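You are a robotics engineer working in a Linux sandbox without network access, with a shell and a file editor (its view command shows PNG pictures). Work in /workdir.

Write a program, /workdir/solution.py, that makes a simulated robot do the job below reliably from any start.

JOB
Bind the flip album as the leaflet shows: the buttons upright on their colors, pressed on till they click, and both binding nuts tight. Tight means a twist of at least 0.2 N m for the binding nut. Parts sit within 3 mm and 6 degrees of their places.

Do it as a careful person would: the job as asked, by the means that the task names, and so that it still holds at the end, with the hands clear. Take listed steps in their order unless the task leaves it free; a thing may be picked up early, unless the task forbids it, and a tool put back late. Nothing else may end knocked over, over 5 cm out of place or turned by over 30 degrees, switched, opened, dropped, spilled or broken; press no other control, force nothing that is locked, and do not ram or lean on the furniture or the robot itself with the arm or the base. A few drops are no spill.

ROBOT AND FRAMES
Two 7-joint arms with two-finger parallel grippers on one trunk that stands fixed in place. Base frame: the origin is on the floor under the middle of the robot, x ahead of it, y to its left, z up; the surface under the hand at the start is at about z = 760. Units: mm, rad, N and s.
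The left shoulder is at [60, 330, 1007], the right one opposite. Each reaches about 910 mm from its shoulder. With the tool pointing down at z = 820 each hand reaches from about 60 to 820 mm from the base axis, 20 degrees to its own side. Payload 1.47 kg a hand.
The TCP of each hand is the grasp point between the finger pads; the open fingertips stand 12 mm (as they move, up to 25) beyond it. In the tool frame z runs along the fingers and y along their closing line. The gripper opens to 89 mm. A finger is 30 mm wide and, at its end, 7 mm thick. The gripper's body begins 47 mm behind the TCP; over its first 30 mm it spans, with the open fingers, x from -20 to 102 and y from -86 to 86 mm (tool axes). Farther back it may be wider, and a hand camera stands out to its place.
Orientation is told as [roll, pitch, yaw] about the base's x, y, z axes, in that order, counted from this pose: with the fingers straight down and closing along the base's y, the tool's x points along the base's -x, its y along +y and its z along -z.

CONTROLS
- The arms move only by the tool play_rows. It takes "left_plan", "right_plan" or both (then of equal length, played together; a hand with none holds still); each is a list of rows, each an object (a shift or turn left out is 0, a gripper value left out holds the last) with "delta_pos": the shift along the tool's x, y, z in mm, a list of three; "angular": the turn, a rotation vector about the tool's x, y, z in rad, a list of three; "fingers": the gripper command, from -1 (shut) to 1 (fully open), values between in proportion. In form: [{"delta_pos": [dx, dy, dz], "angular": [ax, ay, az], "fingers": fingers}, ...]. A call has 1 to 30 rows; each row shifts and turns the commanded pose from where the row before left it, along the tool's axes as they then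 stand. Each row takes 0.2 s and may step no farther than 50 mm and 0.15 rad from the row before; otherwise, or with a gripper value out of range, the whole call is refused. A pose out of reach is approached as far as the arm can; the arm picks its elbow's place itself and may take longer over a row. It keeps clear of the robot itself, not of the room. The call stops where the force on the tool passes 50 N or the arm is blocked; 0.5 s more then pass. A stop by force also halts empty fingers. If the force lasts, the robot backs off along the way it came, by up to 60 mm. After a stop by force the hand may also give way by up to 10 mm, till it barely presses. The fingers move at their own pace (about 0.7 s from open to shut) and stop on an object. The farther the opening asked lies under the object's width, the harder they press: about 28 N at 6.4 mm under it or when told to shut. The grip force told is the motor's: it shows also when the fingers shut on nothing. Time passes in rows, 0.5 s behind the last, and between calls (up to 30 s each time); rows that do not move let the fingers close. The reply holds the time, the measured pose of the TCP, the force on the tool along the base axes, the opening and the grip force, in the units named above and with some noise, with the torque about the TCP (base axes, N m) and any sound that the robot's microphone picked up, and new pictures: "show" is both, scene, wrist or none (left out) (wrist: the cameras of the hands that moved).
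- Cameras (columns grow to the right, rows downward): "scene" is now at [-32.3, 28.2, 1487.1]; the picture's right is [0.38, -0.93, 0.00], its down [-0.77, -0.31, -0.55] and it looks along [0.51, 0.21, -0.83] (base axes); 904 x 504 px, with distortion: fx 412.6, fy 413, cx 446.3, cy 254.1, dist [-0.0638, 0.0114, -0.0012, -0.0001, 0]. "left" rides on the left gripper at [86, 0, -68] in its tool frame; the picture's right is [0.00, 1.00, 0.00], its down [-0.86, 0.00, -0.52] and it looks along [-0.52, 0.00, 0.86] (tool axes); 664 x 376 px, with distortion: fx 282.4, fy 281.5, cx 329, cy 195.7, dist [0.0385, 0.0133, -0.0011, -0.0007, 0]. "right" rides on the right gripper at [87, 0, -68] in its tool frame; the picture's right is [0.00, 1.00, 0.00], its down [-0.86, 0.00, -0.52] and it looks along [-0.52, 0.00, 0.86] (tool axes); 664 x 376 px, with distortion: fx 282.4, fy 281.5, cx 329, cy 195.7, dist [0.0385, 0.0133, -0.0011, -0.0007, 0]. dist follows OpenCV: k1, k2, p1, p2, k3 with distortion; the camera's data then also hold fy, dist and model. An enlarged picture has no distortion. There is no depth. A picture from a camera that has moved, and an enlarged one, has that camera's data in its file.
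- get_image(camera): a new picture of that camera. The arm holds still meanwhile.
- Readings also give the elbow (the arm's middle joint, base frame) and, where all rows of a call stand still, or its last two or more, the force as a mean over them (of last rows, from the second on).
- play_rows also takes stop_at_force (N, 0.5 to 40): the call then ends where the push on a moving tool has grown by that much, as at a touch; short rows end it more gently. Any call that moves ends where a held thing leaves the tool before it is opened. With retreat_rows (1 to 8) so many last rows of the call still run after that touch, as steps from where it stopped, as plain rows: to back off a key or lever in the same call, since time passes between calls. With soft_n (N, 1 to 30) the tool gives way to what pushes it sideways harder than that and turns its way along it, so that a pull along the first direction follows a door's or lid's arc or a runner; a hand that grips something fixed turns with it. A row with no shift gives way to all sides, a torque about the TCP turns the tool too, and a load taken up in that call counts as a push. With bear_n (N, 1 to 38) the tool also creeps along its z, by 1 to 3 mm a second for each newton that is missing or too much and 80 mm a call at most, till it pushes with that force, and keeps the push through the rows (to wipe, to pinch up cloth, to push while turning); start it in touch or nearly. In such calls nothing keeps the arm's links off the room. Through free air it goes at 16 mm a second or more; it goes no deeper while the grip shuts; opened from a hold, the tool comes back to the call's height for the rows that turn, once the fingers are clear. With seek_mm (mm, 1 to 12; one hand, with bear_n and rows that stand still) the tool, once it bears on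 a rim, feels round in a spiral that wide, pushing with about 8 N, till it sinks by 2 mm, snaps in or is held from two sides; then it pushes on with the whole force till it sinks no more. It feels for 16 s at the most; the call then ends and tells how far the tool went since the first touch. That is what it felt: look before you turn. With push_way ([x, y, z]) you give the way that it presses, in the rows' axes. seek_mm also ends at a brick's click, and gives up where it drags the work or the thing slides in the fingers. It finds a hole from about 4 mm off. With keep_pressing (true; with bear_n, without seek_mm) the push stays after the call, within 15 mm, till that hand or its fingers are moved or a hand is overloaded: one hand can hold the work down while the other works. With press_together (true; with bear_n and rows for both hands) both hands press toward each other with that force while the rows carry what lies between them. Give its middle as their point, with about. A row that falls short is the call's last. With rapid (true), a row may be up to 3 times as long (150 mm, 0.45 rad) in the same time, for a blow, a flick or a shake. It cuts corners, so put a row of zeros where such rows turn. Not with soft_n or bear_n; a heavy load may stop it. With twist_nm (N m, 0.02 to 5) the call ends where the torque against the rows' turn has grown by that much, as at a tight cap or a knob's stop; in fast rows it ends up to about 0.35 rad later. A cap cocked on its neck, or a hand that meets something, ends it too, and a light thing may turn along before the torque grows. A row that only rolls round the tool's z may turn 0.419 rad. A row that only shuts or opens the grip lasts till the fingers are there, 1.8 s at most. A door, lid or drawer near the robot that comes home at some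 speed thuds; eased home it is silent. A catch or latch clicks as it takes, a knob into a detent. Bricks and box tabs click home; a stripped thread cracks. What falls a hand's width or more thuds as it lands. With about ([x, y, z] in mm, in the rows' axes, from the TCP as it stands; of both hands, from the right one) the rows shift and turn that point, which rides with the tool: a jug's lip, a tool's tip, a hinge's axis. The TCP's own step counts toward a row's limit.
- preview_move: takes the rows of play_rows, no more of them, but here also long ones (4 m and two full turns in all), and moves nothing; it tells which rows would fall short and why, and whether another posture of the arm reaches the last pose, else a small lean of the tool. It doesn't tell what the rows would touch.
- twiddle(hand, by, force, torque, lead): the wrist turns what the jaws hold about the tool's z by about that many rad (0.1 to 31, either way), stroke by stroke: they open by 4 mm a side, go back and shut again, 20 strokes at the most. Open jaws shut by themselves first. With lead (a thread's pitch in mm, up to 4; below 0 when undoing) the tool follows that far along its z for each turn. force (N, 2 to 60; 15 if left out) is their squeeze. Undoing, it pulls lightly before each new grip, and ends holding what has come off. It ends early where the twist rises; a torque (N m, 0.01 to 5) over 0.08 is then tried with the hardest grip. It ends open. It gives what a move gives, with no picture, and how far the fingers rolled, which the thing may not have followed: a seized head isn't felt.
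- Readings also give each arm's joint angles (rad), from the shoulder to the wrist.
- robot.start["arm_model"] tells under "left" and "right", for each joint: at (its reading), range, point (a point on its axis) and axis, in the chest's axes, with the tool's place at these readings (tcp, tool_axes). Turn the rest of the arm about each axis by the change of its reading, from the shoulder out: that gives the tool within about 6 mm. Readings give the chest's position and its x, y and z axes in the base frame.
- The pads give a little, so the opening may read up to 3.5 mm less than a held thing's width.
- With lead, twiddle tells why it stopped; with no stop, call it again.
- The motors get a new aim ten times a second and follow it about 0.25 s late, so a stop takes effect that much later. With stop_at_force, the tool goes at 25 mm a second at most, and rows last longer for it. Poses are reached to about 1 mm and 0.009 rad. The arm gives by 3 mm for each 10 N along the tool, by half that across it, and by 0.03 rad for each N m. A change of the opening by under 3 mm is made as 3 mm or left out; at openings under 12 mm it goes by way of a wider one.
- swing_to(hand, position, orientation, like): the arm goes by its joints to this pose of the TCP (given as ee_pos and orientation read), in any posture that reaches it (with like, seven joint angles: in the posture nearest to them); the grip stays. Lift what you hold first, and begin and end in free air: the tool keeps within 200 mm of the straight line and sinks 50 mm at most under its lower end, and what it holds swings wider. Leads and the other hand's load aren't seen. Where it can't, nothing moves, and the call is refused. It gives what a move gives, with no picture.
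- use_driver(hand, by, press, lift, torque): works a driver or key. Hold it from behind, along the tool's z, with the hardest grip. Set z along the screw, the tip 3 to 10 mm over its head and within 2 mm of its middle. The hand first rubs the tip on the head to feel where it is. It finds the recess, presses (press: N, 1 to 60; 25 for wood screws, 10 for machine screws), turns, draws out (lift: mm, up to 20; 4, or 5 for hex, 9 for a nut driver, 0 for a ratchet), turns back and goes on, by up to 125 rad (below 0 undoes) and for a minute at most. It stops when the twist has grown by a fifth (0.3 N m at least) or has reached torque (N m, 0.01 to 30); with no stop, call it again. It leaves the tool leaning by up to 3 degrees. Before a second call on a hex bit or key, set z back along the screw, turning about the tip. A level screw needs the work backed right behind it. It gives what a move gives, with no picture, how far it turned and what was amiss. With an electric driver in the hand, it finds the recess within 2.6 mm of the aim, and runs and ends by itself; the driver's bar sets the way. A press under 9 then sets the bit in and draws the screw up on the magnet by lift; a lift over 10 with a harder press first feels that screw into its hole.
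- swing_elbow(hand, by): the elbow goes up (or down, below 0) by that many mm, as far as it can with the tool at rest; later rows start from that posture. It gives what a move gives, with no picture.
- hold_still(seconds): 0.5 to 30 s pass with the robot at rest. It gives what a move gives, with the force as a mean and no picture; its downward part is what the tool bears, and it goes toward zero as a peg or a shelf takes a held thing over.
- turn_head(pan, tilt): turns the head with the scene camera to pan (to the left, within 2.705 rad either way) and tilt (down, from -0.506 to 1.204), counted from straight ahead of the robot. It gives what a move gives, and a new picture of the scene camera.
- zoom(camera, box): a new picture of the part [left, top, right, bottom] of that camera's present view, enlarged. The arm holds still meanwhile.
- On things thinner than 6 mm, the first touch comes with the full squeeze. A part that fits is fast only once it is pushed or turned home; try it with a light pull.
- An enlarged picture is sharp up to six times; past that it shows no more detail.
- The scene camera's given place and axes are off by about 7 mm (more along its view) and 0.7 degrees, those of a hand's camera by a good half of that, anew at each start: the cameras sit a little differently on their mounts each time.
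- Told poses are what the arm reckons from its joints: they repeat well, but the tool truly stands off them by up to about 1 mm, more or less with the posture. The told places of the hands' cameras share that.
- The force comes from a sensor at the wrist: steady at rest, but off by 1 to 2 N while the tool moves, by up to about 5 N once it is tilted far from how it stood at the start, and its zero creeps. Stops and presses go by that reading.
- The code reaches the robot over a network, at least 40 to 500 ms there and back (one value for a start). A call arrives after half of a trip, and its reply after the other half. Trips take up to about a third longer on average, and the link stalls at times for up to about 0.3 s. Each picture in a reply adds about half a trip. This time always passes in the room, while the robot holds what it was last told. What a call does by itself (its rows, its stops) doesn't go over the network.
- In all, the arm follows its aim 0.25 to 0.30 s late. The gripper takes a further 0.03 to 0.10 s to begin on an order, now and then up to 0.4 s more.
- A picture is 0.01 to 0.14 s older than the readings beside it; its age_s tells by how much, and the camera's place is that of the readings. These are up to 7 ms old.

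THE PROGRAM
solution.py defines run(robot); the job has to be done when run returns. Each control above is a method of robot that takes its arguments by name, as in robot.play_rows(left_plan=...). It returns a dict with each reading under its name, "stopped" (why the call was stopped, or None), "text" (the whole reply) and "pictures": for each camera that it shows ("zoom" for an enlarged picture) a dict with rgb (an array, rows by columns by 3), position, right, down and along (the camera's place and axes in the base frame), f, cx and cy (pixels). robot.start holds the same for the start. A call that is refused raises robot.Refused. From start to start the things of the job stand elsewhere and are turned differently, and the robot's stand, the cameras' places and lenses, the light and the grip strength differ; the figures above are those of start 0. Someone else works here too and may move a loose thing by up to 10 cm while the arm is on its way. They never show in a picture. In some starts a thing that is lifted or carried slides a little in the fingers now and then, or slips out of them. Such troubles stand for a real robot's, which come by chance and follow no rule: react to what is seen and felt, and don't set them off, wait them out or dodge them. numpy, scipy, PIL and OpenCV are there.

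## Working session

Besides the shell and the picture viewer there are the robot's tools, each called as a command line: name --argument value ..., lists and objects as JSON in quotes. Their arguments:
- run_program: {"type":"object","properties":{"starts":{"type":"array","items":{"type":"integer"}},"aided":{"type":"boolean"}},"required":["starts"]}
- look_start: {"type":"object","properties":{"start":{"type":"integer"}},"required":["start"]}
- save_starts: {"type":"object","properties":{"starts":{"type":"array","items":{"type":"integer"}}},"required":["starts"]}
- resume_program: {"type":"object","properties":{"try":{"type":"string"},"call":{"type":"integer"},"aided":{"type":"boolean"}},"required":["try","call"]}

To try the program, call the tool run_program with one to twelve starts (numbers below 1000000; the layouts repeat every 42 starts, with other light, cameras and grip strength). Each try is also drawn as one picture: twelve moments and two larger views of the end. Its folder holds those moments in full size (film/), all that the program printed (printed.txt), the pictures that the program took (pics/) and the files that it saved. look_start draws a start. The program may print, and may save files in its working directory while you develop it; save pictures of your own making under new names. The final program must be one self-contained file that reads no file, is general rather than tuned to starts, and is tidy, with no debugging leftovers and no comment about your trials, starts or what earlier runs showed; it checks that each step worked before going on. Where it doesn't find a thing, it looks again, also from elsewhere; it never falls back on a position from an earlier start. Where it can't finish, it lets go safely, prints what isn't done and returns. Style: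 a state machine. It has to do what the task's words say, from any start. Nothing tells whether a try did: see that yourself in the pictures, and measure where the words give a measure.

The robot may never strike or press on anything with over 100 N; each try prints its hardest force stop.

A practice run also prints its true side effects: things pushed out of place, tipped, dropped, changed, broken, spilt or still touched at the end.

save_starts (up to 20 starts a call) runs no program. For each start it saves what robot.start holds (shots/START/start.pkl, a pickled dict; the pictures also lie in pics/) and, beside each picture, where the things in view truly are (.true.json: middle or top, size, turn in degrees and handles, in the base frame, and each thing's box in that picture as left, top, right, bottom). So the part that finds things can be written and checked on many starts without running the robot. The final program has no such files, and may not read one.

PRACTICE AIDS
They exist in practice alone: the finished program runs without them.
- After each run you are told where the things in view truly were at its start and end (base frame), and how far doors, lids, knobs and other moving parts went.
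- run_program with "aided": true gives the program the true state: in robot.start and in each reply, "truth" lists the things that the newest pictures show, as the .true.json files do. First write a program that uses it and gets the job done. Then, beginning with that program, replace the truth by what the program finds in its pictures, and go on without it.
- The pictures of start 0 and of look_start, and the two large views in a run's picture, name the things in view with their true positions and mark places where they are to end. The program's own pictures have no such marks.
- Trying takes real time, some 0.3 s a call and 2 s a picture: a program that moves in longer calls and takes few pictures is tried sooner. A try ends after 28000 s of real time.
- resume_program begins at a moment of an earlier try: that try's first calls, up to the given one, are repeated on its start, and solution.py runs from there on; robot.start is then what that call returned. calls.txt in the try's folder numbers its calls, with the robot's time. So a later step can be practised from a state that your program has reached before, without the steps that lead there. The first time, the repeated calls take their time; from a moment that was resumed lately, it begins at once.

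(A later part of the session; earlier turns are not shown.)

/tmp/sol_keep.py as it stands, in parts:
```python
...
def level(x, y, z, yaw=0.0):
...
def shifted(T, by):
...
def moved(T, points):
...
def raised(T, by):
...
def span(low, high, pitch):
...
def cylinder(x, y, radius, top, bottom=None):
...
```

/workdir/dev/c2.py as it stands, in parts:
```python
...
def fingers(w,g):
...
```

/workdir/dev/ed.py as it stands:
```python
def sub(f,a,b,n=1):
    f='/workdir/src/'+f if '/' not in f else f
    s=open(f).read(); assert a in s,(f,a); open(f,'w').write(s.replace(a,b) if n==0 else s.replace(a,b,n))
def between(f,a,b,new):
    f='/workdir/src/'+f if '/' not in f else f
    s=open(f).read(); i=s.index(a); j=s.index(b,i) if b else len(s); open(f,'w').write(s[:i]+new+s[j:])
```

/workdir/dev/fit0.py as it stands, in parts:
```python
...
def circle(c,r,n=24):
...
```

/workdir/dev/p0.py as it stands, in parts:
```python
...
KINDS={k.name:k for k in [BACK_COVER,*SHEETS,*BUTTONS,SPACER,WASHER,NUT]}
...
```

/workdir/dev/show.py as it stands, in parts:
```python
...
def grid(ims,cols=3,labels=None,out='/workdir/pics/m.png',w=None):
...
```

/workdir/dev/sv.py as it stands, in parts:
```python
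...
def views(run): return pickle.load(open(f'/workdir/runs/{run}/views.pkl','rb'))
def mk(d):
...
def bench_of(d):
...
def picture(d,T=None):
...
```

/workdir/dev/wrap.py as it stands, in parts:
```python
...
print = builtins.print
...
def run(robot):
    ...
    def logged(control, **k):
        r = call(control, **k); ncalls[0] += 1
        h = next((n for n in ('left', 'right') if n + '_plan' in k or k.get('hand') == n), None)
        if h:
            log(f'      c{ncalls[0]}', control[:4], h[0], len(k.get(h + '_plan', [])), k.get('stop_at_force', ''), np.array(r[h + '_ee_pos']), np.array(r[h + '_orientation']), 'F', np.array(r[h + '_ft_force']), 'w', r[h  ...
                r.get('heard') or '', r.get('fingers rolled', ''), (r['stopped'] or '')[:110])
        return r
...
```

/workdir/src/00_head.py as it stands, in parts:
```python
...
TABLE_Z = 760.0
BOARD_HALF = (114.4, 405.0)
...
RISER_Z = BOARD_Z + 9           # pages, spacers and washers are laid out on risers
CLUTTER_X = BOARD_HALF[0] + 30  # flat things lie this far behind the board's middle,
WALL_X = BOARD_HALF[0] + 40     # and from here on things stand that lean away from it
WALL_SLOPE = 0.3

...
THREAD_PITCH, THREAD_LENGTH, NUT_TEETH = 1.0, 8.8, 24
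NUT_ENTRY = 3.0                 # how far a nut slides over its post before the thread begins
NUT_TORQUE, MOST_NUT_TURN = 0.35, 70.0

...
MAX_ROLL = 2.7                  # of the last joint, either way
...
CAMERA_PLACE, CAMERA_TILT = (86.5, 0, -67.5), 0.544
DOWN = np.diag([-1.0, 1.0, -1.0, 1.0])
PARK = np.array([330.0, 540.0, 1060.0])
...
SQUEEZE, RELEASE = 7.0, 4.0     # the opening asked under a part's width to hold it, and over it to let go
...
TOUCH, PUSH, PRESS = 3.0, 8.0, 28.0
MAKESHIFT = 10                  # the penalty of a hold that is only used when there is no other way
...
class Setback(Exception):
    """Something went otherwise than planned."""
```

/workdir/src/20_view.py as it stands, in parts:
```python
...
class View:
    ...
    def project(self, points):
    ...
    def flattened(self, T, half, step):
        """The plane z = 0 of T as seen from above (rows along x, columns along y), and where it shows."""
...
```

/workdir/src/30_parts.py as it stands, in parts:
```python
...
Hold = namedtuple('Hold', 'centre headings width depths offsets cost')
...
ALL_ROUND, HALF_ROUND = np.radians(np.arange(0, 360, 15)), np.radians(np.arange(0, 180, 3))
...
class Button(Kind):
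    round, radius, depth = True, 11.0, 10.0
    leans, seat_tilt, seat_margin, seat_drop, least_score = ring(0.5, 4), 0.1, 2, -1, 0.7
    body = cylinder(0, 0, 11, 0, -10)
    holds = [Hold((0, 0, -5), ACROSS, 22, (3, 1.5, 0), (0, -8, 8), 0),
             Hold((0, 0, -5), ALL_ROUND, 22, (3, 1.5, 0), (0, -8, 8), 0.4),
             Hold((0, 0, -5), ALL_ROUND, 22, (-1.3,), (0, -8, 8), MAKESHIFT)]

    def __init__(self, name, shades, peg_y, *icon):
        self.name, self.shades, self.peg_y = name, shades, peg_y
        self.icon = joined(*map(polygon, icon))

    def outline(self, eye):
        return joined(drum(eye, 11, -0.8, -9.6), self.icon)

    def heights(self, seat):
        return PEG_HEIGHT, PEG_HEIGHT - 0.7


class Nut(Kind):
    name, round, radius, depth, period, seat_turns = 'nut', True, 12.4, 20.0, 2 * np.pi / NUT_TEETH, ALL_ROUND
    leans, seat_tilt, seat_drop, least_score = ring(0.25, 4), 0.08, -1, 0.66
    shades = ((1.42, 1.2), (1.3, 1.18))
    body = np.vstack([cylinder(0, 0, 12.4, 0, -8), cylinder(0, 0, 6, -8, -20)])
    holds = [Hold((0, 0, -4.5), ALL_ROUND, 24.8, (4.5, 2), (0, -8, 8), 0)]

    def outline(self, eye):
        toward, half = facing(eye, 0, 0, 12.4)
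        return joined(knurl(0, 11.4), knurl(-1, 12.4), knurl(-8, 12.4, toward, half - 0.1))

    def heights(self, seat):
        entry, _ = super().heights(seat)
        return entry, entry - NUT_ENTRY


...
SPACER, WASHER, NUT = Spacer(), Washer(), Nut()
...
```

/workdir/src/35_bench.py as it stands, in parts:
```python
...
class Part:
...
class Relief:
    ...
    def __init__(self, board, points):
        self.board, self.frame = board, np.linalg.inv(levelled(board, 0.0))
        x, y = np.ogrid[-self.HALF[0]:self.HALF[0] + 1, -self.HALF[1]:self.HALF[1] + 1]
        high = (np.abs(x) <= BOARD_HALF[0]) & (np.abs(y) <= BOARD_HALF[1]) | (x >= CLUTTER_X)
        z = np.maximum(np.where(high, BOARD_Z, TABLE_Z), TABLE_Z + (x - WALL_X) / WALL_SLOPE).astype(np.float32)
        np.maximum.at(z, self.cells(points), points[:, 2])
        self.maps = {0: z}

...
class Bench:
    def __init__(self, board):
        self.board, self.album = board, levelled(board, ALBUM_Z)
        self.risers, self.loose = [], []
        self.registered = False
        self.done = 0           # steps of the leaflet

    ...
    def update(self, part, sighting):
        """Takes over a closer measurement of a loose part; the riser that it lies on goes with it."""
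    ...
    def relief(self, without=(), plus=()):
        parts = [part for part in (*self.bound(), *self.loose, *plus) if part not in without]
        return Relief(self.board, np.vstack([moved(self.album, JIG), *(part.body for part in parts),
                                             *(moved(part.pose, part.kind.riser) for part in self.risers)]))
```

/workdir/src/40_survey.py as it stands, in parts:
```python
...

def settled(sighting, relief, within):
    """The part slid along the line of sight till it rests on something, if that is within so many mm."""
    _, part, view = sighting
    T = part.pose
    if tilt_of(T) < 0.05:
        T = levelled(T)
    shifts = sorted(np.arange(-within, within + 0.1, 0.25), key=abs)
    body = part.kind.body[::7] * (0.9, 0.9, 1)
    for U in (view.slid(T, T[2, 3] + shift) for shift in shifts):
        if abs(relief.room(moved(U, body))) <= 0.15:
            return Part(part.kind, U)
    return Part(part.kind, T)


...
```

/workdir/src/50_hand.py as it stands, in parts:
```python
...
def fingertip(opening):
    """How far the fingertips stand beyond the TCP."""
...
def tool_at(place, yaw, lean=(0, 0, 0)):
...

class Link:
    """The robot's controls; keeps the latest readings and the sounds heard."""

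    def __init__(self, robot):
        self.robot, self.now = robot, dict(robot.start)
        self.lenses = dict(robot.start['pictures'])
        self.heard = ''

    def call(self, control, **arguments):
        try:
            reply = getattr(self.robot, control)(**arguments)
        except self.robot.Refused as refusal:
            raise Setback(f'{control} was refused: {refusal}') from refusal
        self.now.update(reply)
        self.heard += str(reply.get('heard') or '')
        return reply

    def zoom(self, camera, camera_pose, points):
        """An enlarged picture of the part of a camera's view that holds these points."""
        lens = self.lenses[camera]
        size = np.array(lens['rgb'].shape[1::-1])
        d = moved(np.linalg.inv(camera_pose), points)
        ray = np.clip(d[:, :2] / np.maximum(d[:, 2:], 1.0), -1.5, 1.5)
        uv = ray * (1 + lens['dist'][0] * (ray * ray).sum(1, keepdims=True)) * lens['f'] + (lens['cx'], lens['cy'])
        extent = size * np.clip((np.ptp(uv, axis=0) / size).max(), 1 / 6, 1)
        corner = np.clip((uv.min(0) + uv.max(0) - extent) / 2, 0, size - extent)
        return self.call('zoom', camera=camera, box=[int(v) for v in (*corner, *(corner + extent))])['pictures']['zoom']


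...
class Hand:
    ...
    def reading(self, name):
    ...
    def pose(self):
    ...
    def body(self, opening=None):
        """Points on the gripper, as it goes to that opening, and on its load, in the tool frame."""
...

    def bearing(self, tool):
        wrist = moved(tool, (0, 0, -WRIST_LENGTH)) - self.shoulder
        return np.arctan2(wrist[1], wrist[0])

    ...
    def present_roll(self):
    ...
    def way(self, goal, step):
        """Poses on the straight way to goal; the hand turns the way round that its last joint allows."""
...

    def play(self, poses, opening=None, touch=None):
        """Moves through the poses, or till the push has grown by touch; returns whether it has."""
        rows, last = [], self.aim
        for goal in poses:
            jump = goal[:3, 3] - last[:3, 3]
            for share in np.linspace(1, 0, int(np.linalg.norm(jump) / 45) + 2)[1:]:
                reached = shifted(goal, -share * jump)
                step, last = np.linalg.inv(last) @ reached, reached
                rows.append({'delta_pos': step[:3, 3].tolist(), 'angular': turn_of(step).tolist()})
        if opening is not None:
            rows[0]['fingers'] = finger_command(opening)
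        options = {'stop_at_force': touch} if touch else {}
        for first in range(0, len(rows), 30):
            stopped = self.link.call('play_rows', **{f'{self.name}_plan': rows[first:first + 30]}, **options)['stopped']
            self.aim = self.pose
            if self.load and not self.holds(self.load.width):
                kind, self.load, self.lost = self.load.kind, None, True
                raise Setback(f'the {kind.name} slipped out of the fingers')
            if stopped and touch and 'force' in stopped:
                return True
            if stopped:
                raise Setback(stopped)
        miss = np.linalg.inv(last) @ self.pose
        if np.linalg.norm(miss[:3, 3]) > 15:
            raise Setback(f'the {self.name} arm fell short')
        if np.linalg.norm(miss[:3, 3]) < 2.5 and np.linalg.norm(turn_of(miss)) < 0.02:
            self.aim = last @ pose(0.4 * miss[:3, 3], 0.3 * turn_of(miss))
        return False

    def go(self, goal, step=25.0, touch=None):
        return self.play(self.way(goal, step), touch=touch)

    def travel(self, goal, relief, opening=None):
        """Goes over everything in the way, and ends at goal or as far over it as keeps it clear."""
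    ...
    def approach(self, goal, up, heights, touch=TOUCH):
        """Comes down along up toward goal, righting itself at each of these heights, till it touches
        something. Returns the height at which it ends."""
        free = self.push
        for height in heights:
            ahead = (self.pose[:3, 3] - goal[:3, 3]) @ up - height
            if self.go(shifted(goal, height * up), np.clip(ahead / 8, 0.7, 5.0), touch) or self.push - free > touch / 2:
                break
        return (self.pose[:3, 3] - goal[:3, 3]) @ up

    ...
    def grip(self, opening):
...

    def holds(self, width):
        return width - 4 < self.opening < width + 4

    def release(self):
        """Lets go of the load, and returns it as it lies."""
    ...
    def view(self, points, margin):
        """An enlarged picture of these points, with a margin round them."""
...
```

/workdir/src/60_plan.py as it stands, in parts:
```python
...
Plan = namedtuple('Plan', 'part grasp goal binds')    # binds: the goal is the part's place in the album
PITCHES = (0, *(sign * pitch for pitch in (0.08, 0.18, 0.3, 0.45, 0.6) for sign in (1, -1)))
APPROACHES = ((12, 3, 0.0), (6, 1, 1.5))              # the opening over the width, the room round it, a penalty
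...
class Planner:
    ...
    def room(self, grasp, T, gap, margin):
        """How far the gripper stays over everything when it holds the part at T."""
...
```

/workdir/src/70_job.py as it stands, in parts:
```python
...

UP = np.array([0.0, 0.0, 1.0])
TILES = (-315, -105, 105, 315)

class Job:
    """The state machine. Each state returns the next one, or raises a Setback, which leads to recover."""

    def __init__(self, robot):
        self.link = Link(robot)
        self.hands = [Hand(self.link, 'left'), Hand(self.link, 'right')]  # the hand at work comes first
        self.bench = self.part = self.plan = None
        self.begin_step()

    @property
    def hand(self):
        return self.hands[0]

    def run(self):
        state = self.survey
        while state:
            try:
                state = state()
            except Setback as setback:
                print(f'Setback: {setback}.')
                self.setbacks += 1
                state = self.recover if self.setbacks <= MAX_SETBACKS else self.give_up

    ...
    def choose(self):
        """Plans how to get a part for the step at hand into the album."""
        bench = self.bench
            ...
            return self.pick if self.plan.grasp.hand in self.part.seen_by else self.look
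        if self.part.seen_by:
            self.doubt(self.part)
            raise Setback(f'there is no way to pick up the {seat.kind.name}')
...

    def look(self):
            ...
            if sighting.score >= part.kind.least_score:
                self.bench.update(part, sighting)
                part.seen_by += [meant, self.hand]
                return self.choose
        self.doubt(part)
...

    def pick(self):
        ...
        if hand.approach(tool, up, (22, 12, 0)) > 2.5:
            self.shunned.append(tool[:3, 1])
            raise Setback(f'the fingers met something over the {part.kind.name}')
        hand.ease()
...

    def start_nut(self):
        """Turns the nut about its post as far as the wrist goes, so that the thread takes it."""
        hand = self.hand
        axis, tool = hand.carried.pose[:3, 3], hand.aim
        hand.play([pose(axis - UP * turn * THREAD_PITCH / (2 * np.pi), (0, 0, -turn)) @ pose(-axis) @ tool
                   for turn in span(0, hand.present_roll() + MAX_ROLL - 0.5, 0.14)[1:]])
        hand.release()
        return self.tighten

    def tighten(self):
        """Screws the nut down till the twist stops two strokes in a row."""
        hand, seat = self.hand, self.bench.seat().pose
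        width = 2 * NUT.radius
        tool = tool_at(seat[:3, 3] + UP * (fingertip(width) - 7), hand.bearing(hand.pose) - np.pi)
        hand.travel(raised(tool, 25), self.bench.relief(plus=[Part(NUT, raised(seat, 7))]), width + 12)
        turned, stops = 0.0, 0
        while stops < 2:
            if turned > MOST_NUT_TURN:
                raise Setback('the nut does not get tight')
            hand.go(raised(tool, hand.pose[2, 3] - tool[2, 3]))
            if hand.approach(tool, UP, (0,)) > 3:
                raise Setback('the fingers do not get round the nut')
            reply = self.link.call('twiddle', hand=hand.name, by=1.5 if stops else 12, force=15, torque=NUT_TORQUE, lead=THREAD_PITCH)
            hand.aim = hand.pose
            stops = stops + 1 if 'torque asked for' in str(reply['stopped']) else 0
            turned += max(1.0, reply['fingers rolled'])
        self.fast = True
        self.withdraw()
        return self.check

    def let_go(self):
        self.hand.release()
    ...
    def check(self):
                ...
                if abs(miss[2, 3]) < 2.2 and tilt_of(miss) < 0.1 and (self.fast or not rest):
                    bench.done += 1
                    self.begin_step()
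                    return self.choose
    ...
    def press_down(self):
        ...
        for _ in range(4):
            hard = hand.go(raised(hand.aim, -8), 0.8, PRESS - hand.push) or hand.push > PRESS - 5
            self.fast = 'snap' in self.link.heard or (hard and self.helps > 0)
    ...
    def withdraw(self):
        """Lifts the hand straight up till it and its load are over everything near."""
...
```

View /workdir/pics/m.png

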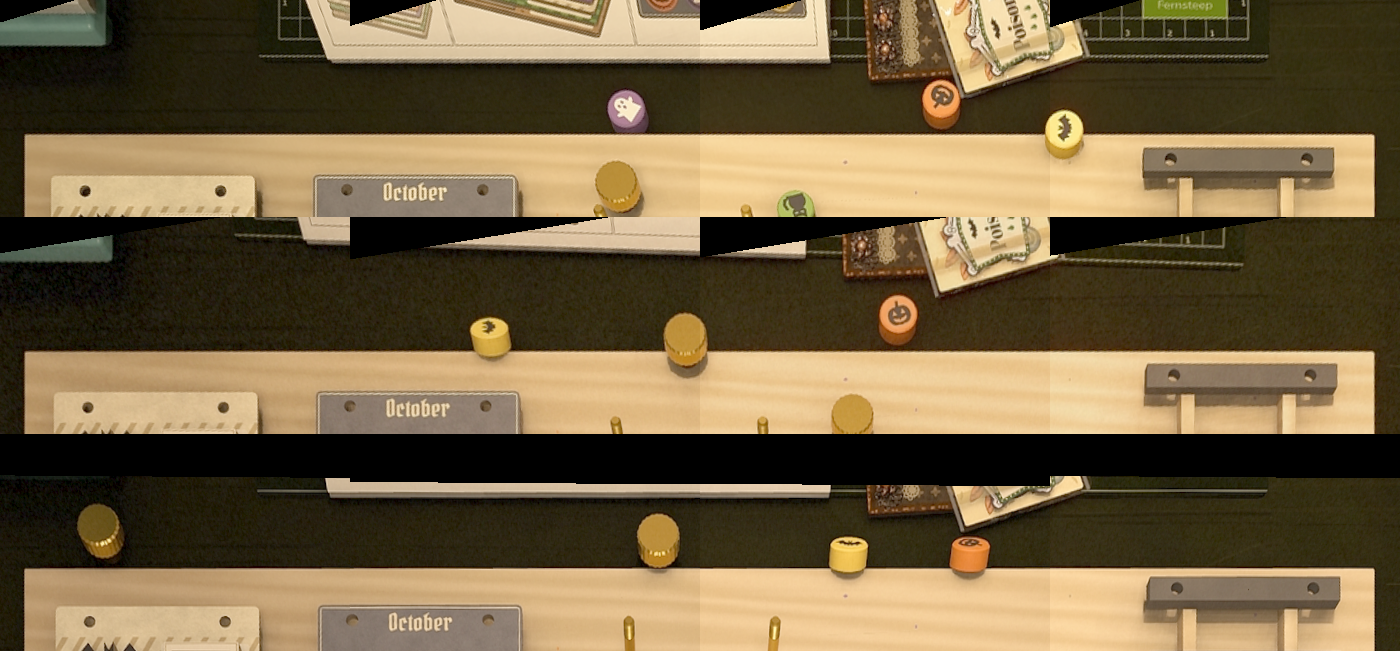

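```bash
cd /workdir; export OMP_NUM_THREADS=1 OPENBLAS_NUM_THREADS=1; cat > /tmp/e4.py <<'E'
from ed import *
f='70_job.py'
between(f,'''    def start_nut(self):''','''    def let_go(self):''','''    def start_nut(self):
        """Turns the nut about its post as far as the wrist goes, so that the thread takes it."""
        hand = self.hand
        hand.play(screwing(hand.aim, hand.carried.pose[:3, 3], hand.present_roll() + MAX_ROLL - 0.5, 0.14))
        hand.release()
        return self.tighten

    def tighten(self):
        """Runs the nut down with the fingertips, then turns it with the hardest grip till the twist is enough."""
        hand, seat, width = self.hand, self.bench.seat().pose, 2 * NUT.radius
        tool = tool_at(seat[:3, 3] + UP * (fingertip(width) - 7), hand.bearing(hand.pose) - np.pi)
        hand.travel(raised(tool, 25), self.bench.relief(plus=[Part(NUT, raised(seat, 7))]), width + 12)
        if hand.approach(tool, UP, (0,)) > 3:
            raise Setback('the fingers do not get round the nut')
        for _ in range(3):
            hand.twiddle(NUT_RUN)
            hand.grip(width + 12)
            hand.go(tool)
            hand.grip(width - SQUEEZE)
            if not hand.holds(width):
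                break
            self.fast = hand.play(screwing(hand.aim, seat[:3, 3], 1.5, 0.06), twist_nm=NUT_TWIST) or hand.twist > 0.8 * NUT_TWIST
            hand.grip(width + 12)
            if self.fast:
                break
            hand.go(tool)
        hand.grip(width + 12)
        self.withdraw()
        return self.check

''')
sub(f,'''        if self.part.seen_by:
            self.doubt''','''        if bench.clutter:
            bench.clutter = []
            return self.choose
        if self.part.seen_by:
            self.doubt''')
sub(f,'''                self.bench.update(part, sighting)
''','''                self.bench.update(part, sighting)
                self.bench.clutter.append(find_clutter(sighting.view, self.bench, part))
''')
sub(f,'''            self.shunned.append(tool[:3, 1])
            raise Setback(f'the fingers met''','''            self.bench.clutter.append(hand.fingertips())
            raise Setback(f'the fingers met''')
sub(f,'''                    bench.done += 1
''','''                    bench.done, bench.clutter = bench.done + 1, []
''')
sub(f,"hand.go(raised(hand.aim, -8), 0.8, PRESS - hand.push)","hand.go(raised(hand.aim, -8), 0.8, stop_at_force=PRESS - hand.push)")
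f='50_hand.py'
sub(f,'''    def play(self, poses, opening=None, touch=None):
        """Moves through the poses, or till the push has grown by touch; returns whether it has."""''','''    def play(self, poses, opening=None, **limit):
        """Moves through the poses, or up to a limit of the force or the twist; returns whether it met that."""''')
sub(f,"        options = {'stop_at_force': touch} if touch else {}\n","")
sub(f,"**options)","**limit)")
sub(f,"if stopped and touch and 'force' in stopped:","if stopped and limit and any(word in stopped for word in ('force', 'twist', 'torque')):")
sub(f,'''    def go(self, goal, step=25.0, touch=None):
        return self.play(self.way(goal, step), touch=touch)''','''    def go(self, goal, step=25.0, **limit):
        return self.play(self.way(goal, step), **limit)''')
sub(f,"if self.go(shifted(goal, height * up), np.clip(ahead / 8, 0.7, 5.0), touch) or self.push - free > touch / 2:","""touched = self.go(shifted(goal, height * up), np.clip(ahead / 8, 0.7, 5.0), stop_at_force=touch)
            if touched or self.push - free > touch / 2:""")
sub(f,'''    @property
    def carried(self):''','''    @property
    def twist(self):
        return abs(self.reading('torque')[2])

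    @property
    def carried(self):''')
sub(f,'''    def bearing(self, tool):''','''    def fingertips(self):
        """Points on the ends of the fingers."""
        points = self.body()
        return moved(self.pose, points[points[:, 2] > points[:, 2].max() - 1])

    def bearing(self, tool):''')
sub(f,'''    def holds(self, width):''','''    def twiddle(self, by):
        """Turns a nut down stroke by stroke, by so many rad or till it meets its seat."""
        self.link.call('twiddle', hand=self.name, by=by, torque=0.08, lead=THREAD_PITCH)
        self.aim = self.pose

    def holds(self, width):''')
sub(f,'''class Link:''','''def screwing(tool, axis, by, step):
    """The tool's poses as it turns a nut down an upright post through this point."""
    return [pose(axis - UP * turn * THREAD_PITCH / (2 * np.pi), (0, 0, -turn)) @ pose(-axis) @ tool
            for turn in span(0, by, step)[1:]]


class Link:''')
sub('70_job.py',"UP = np.array([0.0, 0.0, 1.0])\n","")
f='00_head.py'
sub(f,"DOWN = np","UP = np.array([0.0, 0.0, 1.0])\nDOWN = np")
sub(f,"NUT_TORQUE, MOST_NUT_TURN = 0.35, 70.0","NUT_RUN, NUT_TWIST = 18.0, 0.28  # how far a nut is run down at a time, and the twist that leaves it tight")
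between(f,"CLUTTER_X =","WALL_SLOPE",'''CLUTTER_Z = TABLE_Z + 11        # the top of the flat things that lie on the table
WALL_X = BOARD_HALF[0] + 40     # this far behind the board's middle things stand that lean away from it
''')
f='35_bench.py'
sub(f,"        high = (np.abs(x) <= BOARD_HALF[0]) & (np.abs(y) <= BOARD_HALF[1]) | (x >= CLUTTER_X)\n        z = np.maximum(np.where(high,","        on_board = (np.abs(x) <= BOARD_HALF[0]) & (np.abs(y) <= BOARD_HALF[1])\n        z = np.maximum(np.where(on_board,")
sub(f,"        self.registered = False\n","        self.clutter = []       # points on other things that are in the way of the step at hand\n        self.registered = False\n")
sub(f,"*(part.body for part in parts),","*(part.body for part in parts), *self.clutter,")
sub('40_survey.py','''def settled(''','''def find_clutter(view, bench, part):
    """Points on what lies round a part on the dark table, beside or behind the board."""
    frame, half, eye = level(*part.pose[:2, 3], CLUTTER_Z), 45, view.camera[:3, 3]
    flat, shown = view.flattened(frame, (half, half), 1.0)
    places = moved(frame, np.dstack([*np.indices(shown.shape) - half, np.zeros(shown.shape)]))
    rays = places[:, :, None] + (eye - places)[:, :, None] * span(-10, 20, 2)[:, None] / (eye[2] - CLUTTER_Z)
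    bare = shown & (bench.relief().room(rays, 2) > 0) & (moved(np.linalg.inv(bench.board), places)[..., 0] > -BOARD_HALF[0])
    if bare.sum() < 200:
        return places[:0, 0]
    light = cv2.GaussianBlur(flat.mean(2), (0, 0), 0.7)
    lit = bare & (light > 1.7 * np.percentile(light[bare], 20) + 6)
    return places[cv2.morphologyEx(lit.astype(np.uint8), cv2.MORPH_OPEN, np.ones((3, 3))) > 0]


def settled(''')
f='30_parts.py'
sub(f,"'nut', True, 12.4, 20.0,","'nut', True, 12.4, 20.8,")
sub(f,"cylinder(0, 0, 6, -8, -20)","cylinder(0, 0, 6, -8, -20.8)")
sub(f,"Hold((0, 0, -5), ALL_ROUND, 22, (-1.3,), (0, -8, 8), MAKESHIFT)]","Hold((0, 0, -5), ALL_ROUND, 22, (1.5, 0), (-12, 12), MAKESHIFT),\n             Hold((0, 0, -5), ALL_ROUND, 22, (-1.3,), (0, -8, 8), MAKESHIFT + 1)]")
sub('60_plan.py',"(0.08, 0.18, 0.3, 0.45, 0.6)","(0.08, 0.18, 0.3, 0.45, 0.6, 0.75)")
sub('/workdir/dev/wrap.py',"k.get('stop_at_force', '')","k.get('stop_at_force', k.get('twist_nm', ''))")
sub('/workdir/dev/wrap.py',"r.get('heard') or '',","r.get('heard') or '', f\"T {r[h + '_torque']}\" if 'twist_nm' in k or control == 'twiddle' else '',")
E
PYTHONPATH=dev python /tmp/e4.py; ./build.sh; grep -n "CLUTTER_X\|touch=" src/*; cd dev; cat > k1.py <<'E'
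from sv import *
from p0 import *
ims=[]
for run in sys.argv[1:]:
    V=views(run); seen=set()
    for i,d in enumerate(V):
        if d['tag']!='measure' or not KINDS[d['kind']].round: continue
        T=d['T'][1]; b=bench_of(d); L=moved(np.linalg.inv(b.board),T[:3,3])
        if L[2]>25 or (abs(L[0])<100 and abs(L[1])<390) or (d['kind'],round(L[1]/30)) in seen: continue
        seen.add((d['kind'],round(L[1]/30)))
        part=Part(KINDS[d['kind']],T); b.loose=[part]; v=mk(d)
        t=time.time(); P=find_clutter(v,b,part); im=picture(d)
        for u,w in v.project(P): cv2.circle(im,(int(u),int(w)),1,(255,0,0),-1)
        print(run,i,d['kind'],L,len(P),f'{time.time()-t:.2f}'); ims.append(cv2.resize(im,None,fx=0.5,fy=0.5,interpolation=cv2.INTER_AREA))
grid(ims,4)
E
python k1.py 027_start9 027_start0 027_start2 027_start5 026_start13
```

```text
src/50_hand.py:208:    def approach(self, goal, up, heights, touch=TOUCH):
027_start9 55 pumpkin button [ 131.65 -145.9     5.36] 395 0.05
027_start9 67 ghost button [129.05  41.89   5.36] 0 0.05
027_start9 77 bat button [ 107.92 -218.55   10.14] 434 0.05
027_start0 55 pumpkin button [-122.69 -161.3     7.49] 0 0.04
027_start0 59 ghost button [ 129.71 -104.42    3.74] 231 0.04
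027_start0 68 bat button [108.39 125.93  10.36] 1016 0.04
027_start0 88 nut [-123.56  107.7    14.28] 0 0.04
027_start2 55 pumpkin button [ 132.95 -119.79    5.25] 32 0.04
027_start2 60 ghost button [-123.23  -25.59    7.92] 0 0.03
027_start2 68 bat button [123.21 122.95   7.99] 824 0.04
027_start2 83 nut [108.89   5.4   20.86] 216 0.04
027_start5 59 pumpkin button [-125.32 -272.71    8.21] 0 0.03
027_start5 63 ghost button [100.19 -77.55  10.32] 0 0.03
027_start5 72 bat button [ 129.81 -381.95    5.81] 713 0.04
027_start5 87 nut [101.29 -18.71  20.45] 39 0.04
026_start13 83 pumpkin button [-124.67   69.43    6.88] 0 0.04
026_start13 97 bat button [-123.66 -316.33    6.58] 0 0.04
```

View /workdir/pics/m.png

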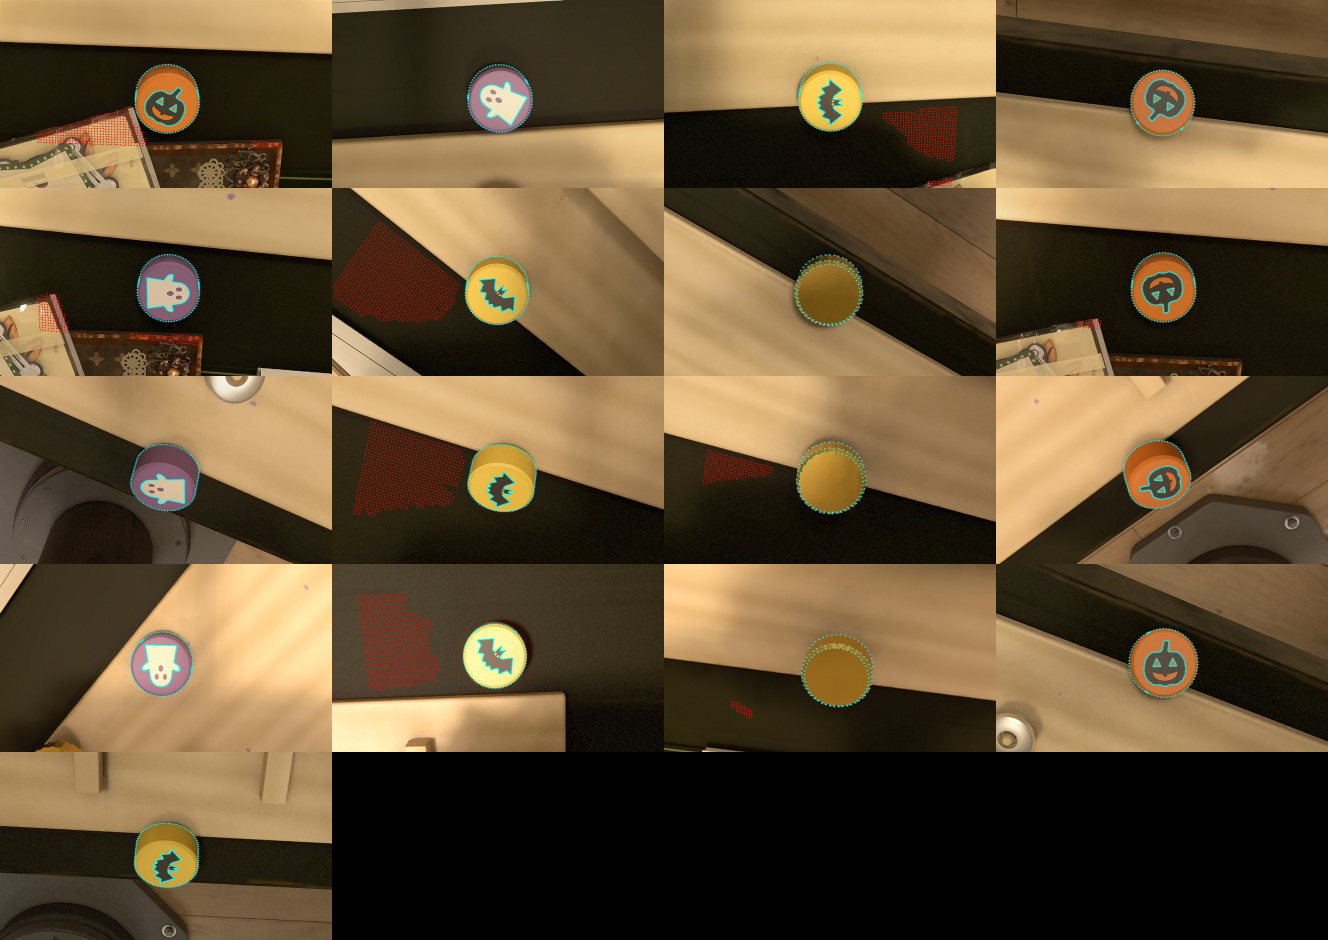

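```bash
cd /workdir; export OMP_NUM_THREADS=1 OPENBLAS_NUM_THREADS=1; cat > /tmp/e5.py <<'E'
from ed import *
between('40_survey.py',"    if bare.sum() < 200:","    return places[cv2.morph","""    lit = bare & (flat.mean(2) > 0.27 * np.percentile(view.rgb.mean(2), 92))
""")
E
PYTHONPATH=dev python /tmp/e5.py; cd dev; python k1.py 027_start9 027_start0 027_start2 027_start5 | awk '{print $NF, $(NF-1)}' | tr '\n' ';'
```

```text
0.05 307;0.05 0;0.05 0;0.04 0;0.04 71;0.04 0;0.04 0;0.04 0;0.04 0;0.04 0;0.04 0;0.04 0;0.04 0;0.04 0;0.04 0;
```

View /workdir/pics/m.png

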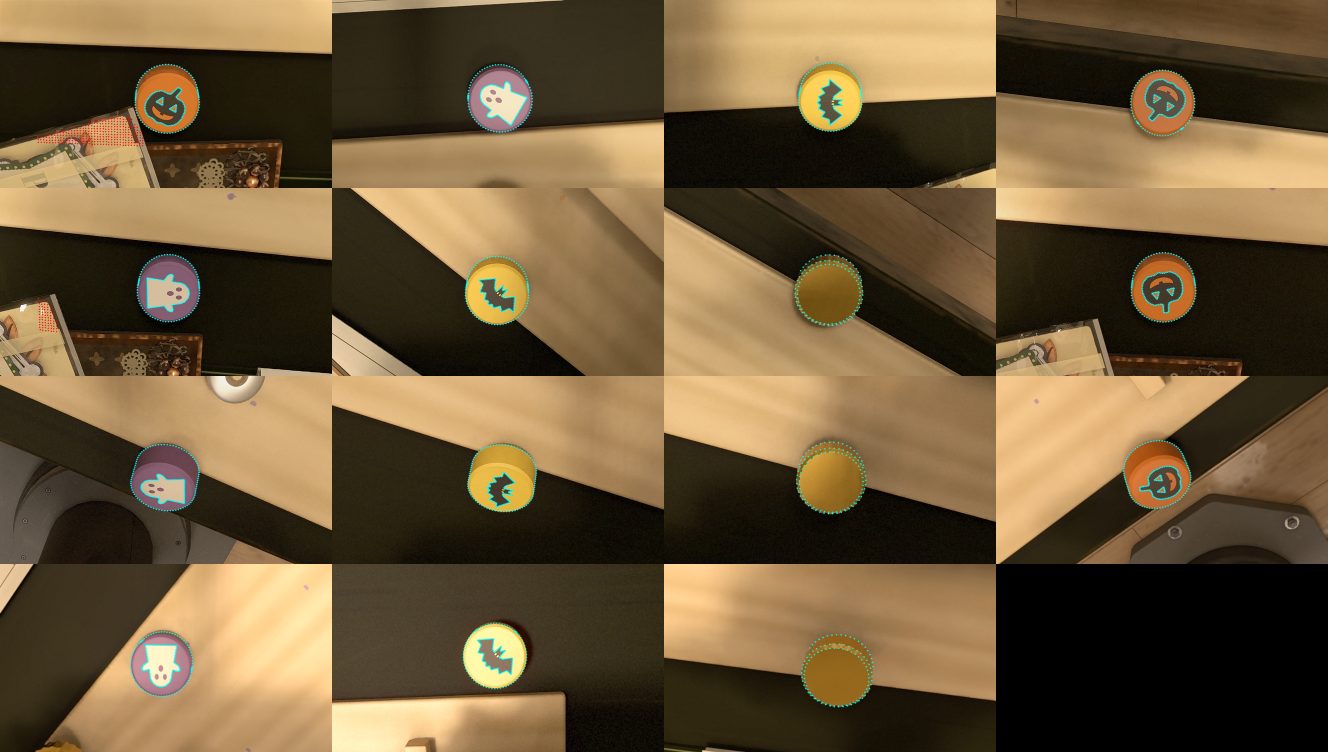

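```bash
cd /workdir; cat build.sh; wc -l src/*; cat src/00_head* src/10_geometry*
```

```text
#!/bin/bash
cd /workdir
cat src/[0-9]*.py > solution.py
[ "$1" = final ] || cat dev/wrap.py >> solution.py
python -c "import ast;ast.parse(open('solution.py').read())"
   62 src/00_head.py
   62 src/10_geometry.py
   83 src/15_outline.py
  174 src/20_view.py
  196 src/30_parts.py
  102 src/35_bench.py
  215 src/40_survey.py
  282 src/50_hand.py
  108 src/60_plan.py
  427 src/70_job.py
 1711 total
"""Binds the flip album as its leaflet shows.

The head camera finds the board and the parts on and round it. Each part is then measured with a hand
camera, picked up, measured again in the fingers, and put in its place under force control; a look at
the album confirms each step. A part that lies badly or out of the placing hand's reach is first set
down on a free spot of the board. Units: mm, rad, N and N m; poses are 4 x 4 matrices in the base frame.
"""
from collections import Counter, namedtuple
from functools import lru_cache
from itertools import islice, product

import cv2
import numpy as np
from scipy.spatial import cKDTree
from scipy.spatial.transform import Rotation

# The workplace
TABLE_Z = 760.0
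BOARD_HALF = (114.4, 405.0)
BOARD_DEPTH = 6.0
BOARD_Z = TABLE_Z + BOARD_DEPTH
RISER_Z = BOARD_Z + 9           # pages, spacers and washers are laid out on risers
CLUTTER_Z = TABLE_Z + 11        # the top of the flat things that lie on the table
WALL_X = BOARD_HALF[0] + 40     # this far behind the board's middle things stand that lean away from it
WALL_SLOPE = 0.3

# The album, whose frame lies in the middle of the back cover's top face, with x toward the posts
ALBUM_Z = BOARD_Z + 14.8
POST_X, POST_Y, POST_HEIGHT = 20.0, 40.0, 53.1
PEG_X, PEG_HEIGHT, FIELD_RADIUS = -13.0, 4.4, 12.42
THREAD_PITCH, THREAD_LENGTH, NUT_TEETH = 1.0, 8.8, 24
NUT_ENTRY = 3.0                 # how far a nut slides over its post before the thread begins
NUT_RUN, NUT_TWIST = 18.0, 0.28  # how far a nut is run down at a time, and the twist that leaves it tight

# The robot
SHOULDER = np.array([60.0, 330.0, 1007.0])
WRIST_LENGTH, SHOULDER_OFFSET, ARM_LENGTH = 247.0, 76.0, 630.0
MAX_ROLL = 2.7                  # of the last joint, either way
GIVE = 0.5                      # of the arm along the tool, in mm for each N
FULL_OPENING, LOOKING_OPENING = 89.0, 70.0
CAMERA_PLACE, CAMERA_TILT = (86.5, 0, -67.5), 0.544
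UP = np.array([0.0, 0.0, 1.0])
DOWN = np.diag([-1.0, 1.0, -1.0, 1.0])
PARK = np.array([330.0, 540.0, 1060.0])

# Handling
SQUEEZE, RELEASE = 7.0, 4.0     # the opening asked under a part's width to hold it, and over it to let go
CLEARANCE = 10.0                # over everything on the way
LOWEST_TRAVEL = BOARD_Z + 26
MOST_TOOL_TILT, MOST_DROP = 0.7, 3.0
TOUCH, PUSH, PRESS = 3.0, 8.0, 28.0
MAKESHIFT = 10                  # the penalty of a hold that is only used when there is no other way
MAX_SETBACKS = 12               # in one step of the leaflet

# Pictures
FAINTEST_EDGE, FAIR_EDGE, CLEAR_EDGE = 0.8, 3.0, 5.0


class Setback(Exception):
    """Something went otherwise than planned."""


# ---------------------------------------------------------------- poses (4 x 4, mm and rad)

def pose(place=(0, 0, 0), turn=(0, 0, 0)):
    """The pose with that origin, turned by that rotation vector."""
    T = np.eye(4)
    T[:3, :3] = cv2.Rodrigues(np.array(turn, float))[0]
    T[:3, 3] = place
    return T


def level(x, y, z, yaw=0.0):
    return pose((x, y, z), (0, 0, yaw))


def shifted(T, by):
    return pose(by) @ T


def moved(T, points):
    return np.asarray(points, float) @ T[:3, :3].T + T[:3, 3]


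def turn_of(T):
    return Rotation.from_matrix(T[:3, :3]).as_rotvec()


def yaw_of(T):
    """The turn about the vertical that is left once the lean of a z-up pose is taken out."""
    return np.arctan2(T[1, 0] - T[0, 1], T[0, 0] + T[1, 1])


def lean_of(T):
    """The level rotation vector that tips the vertical onto the pose's z."""
    return turn_of(T @ pose(turn=(0, 0, -yaw_of(T))))


def tilt_of(T):
    return np.arccos(np.clip(T[2, 2], -1, 1))


def wrapped(angle):
    return (angle + np.pi) % (2 * np.pi) - np.pi


def apart(A, B):
    """The level distance between two poses."""
    return np.hypot(*(A[:2, 3] - B[:2, 3]))


def levelled(T, z=None):
    return level(T[0, 3], T[1, 3], T[2, 3] if z is None else z, yaw_of(T))


def raised(T, by):
    return shifted(T, (0, 0, by))


def ring(radius, count):
    """Level vectors of that length, evenly all round."""
    return [radius * np.array([np.cos(a), np.sin(a), 0]) for a in np.arange(count) * 2 * np.pi / count]
```

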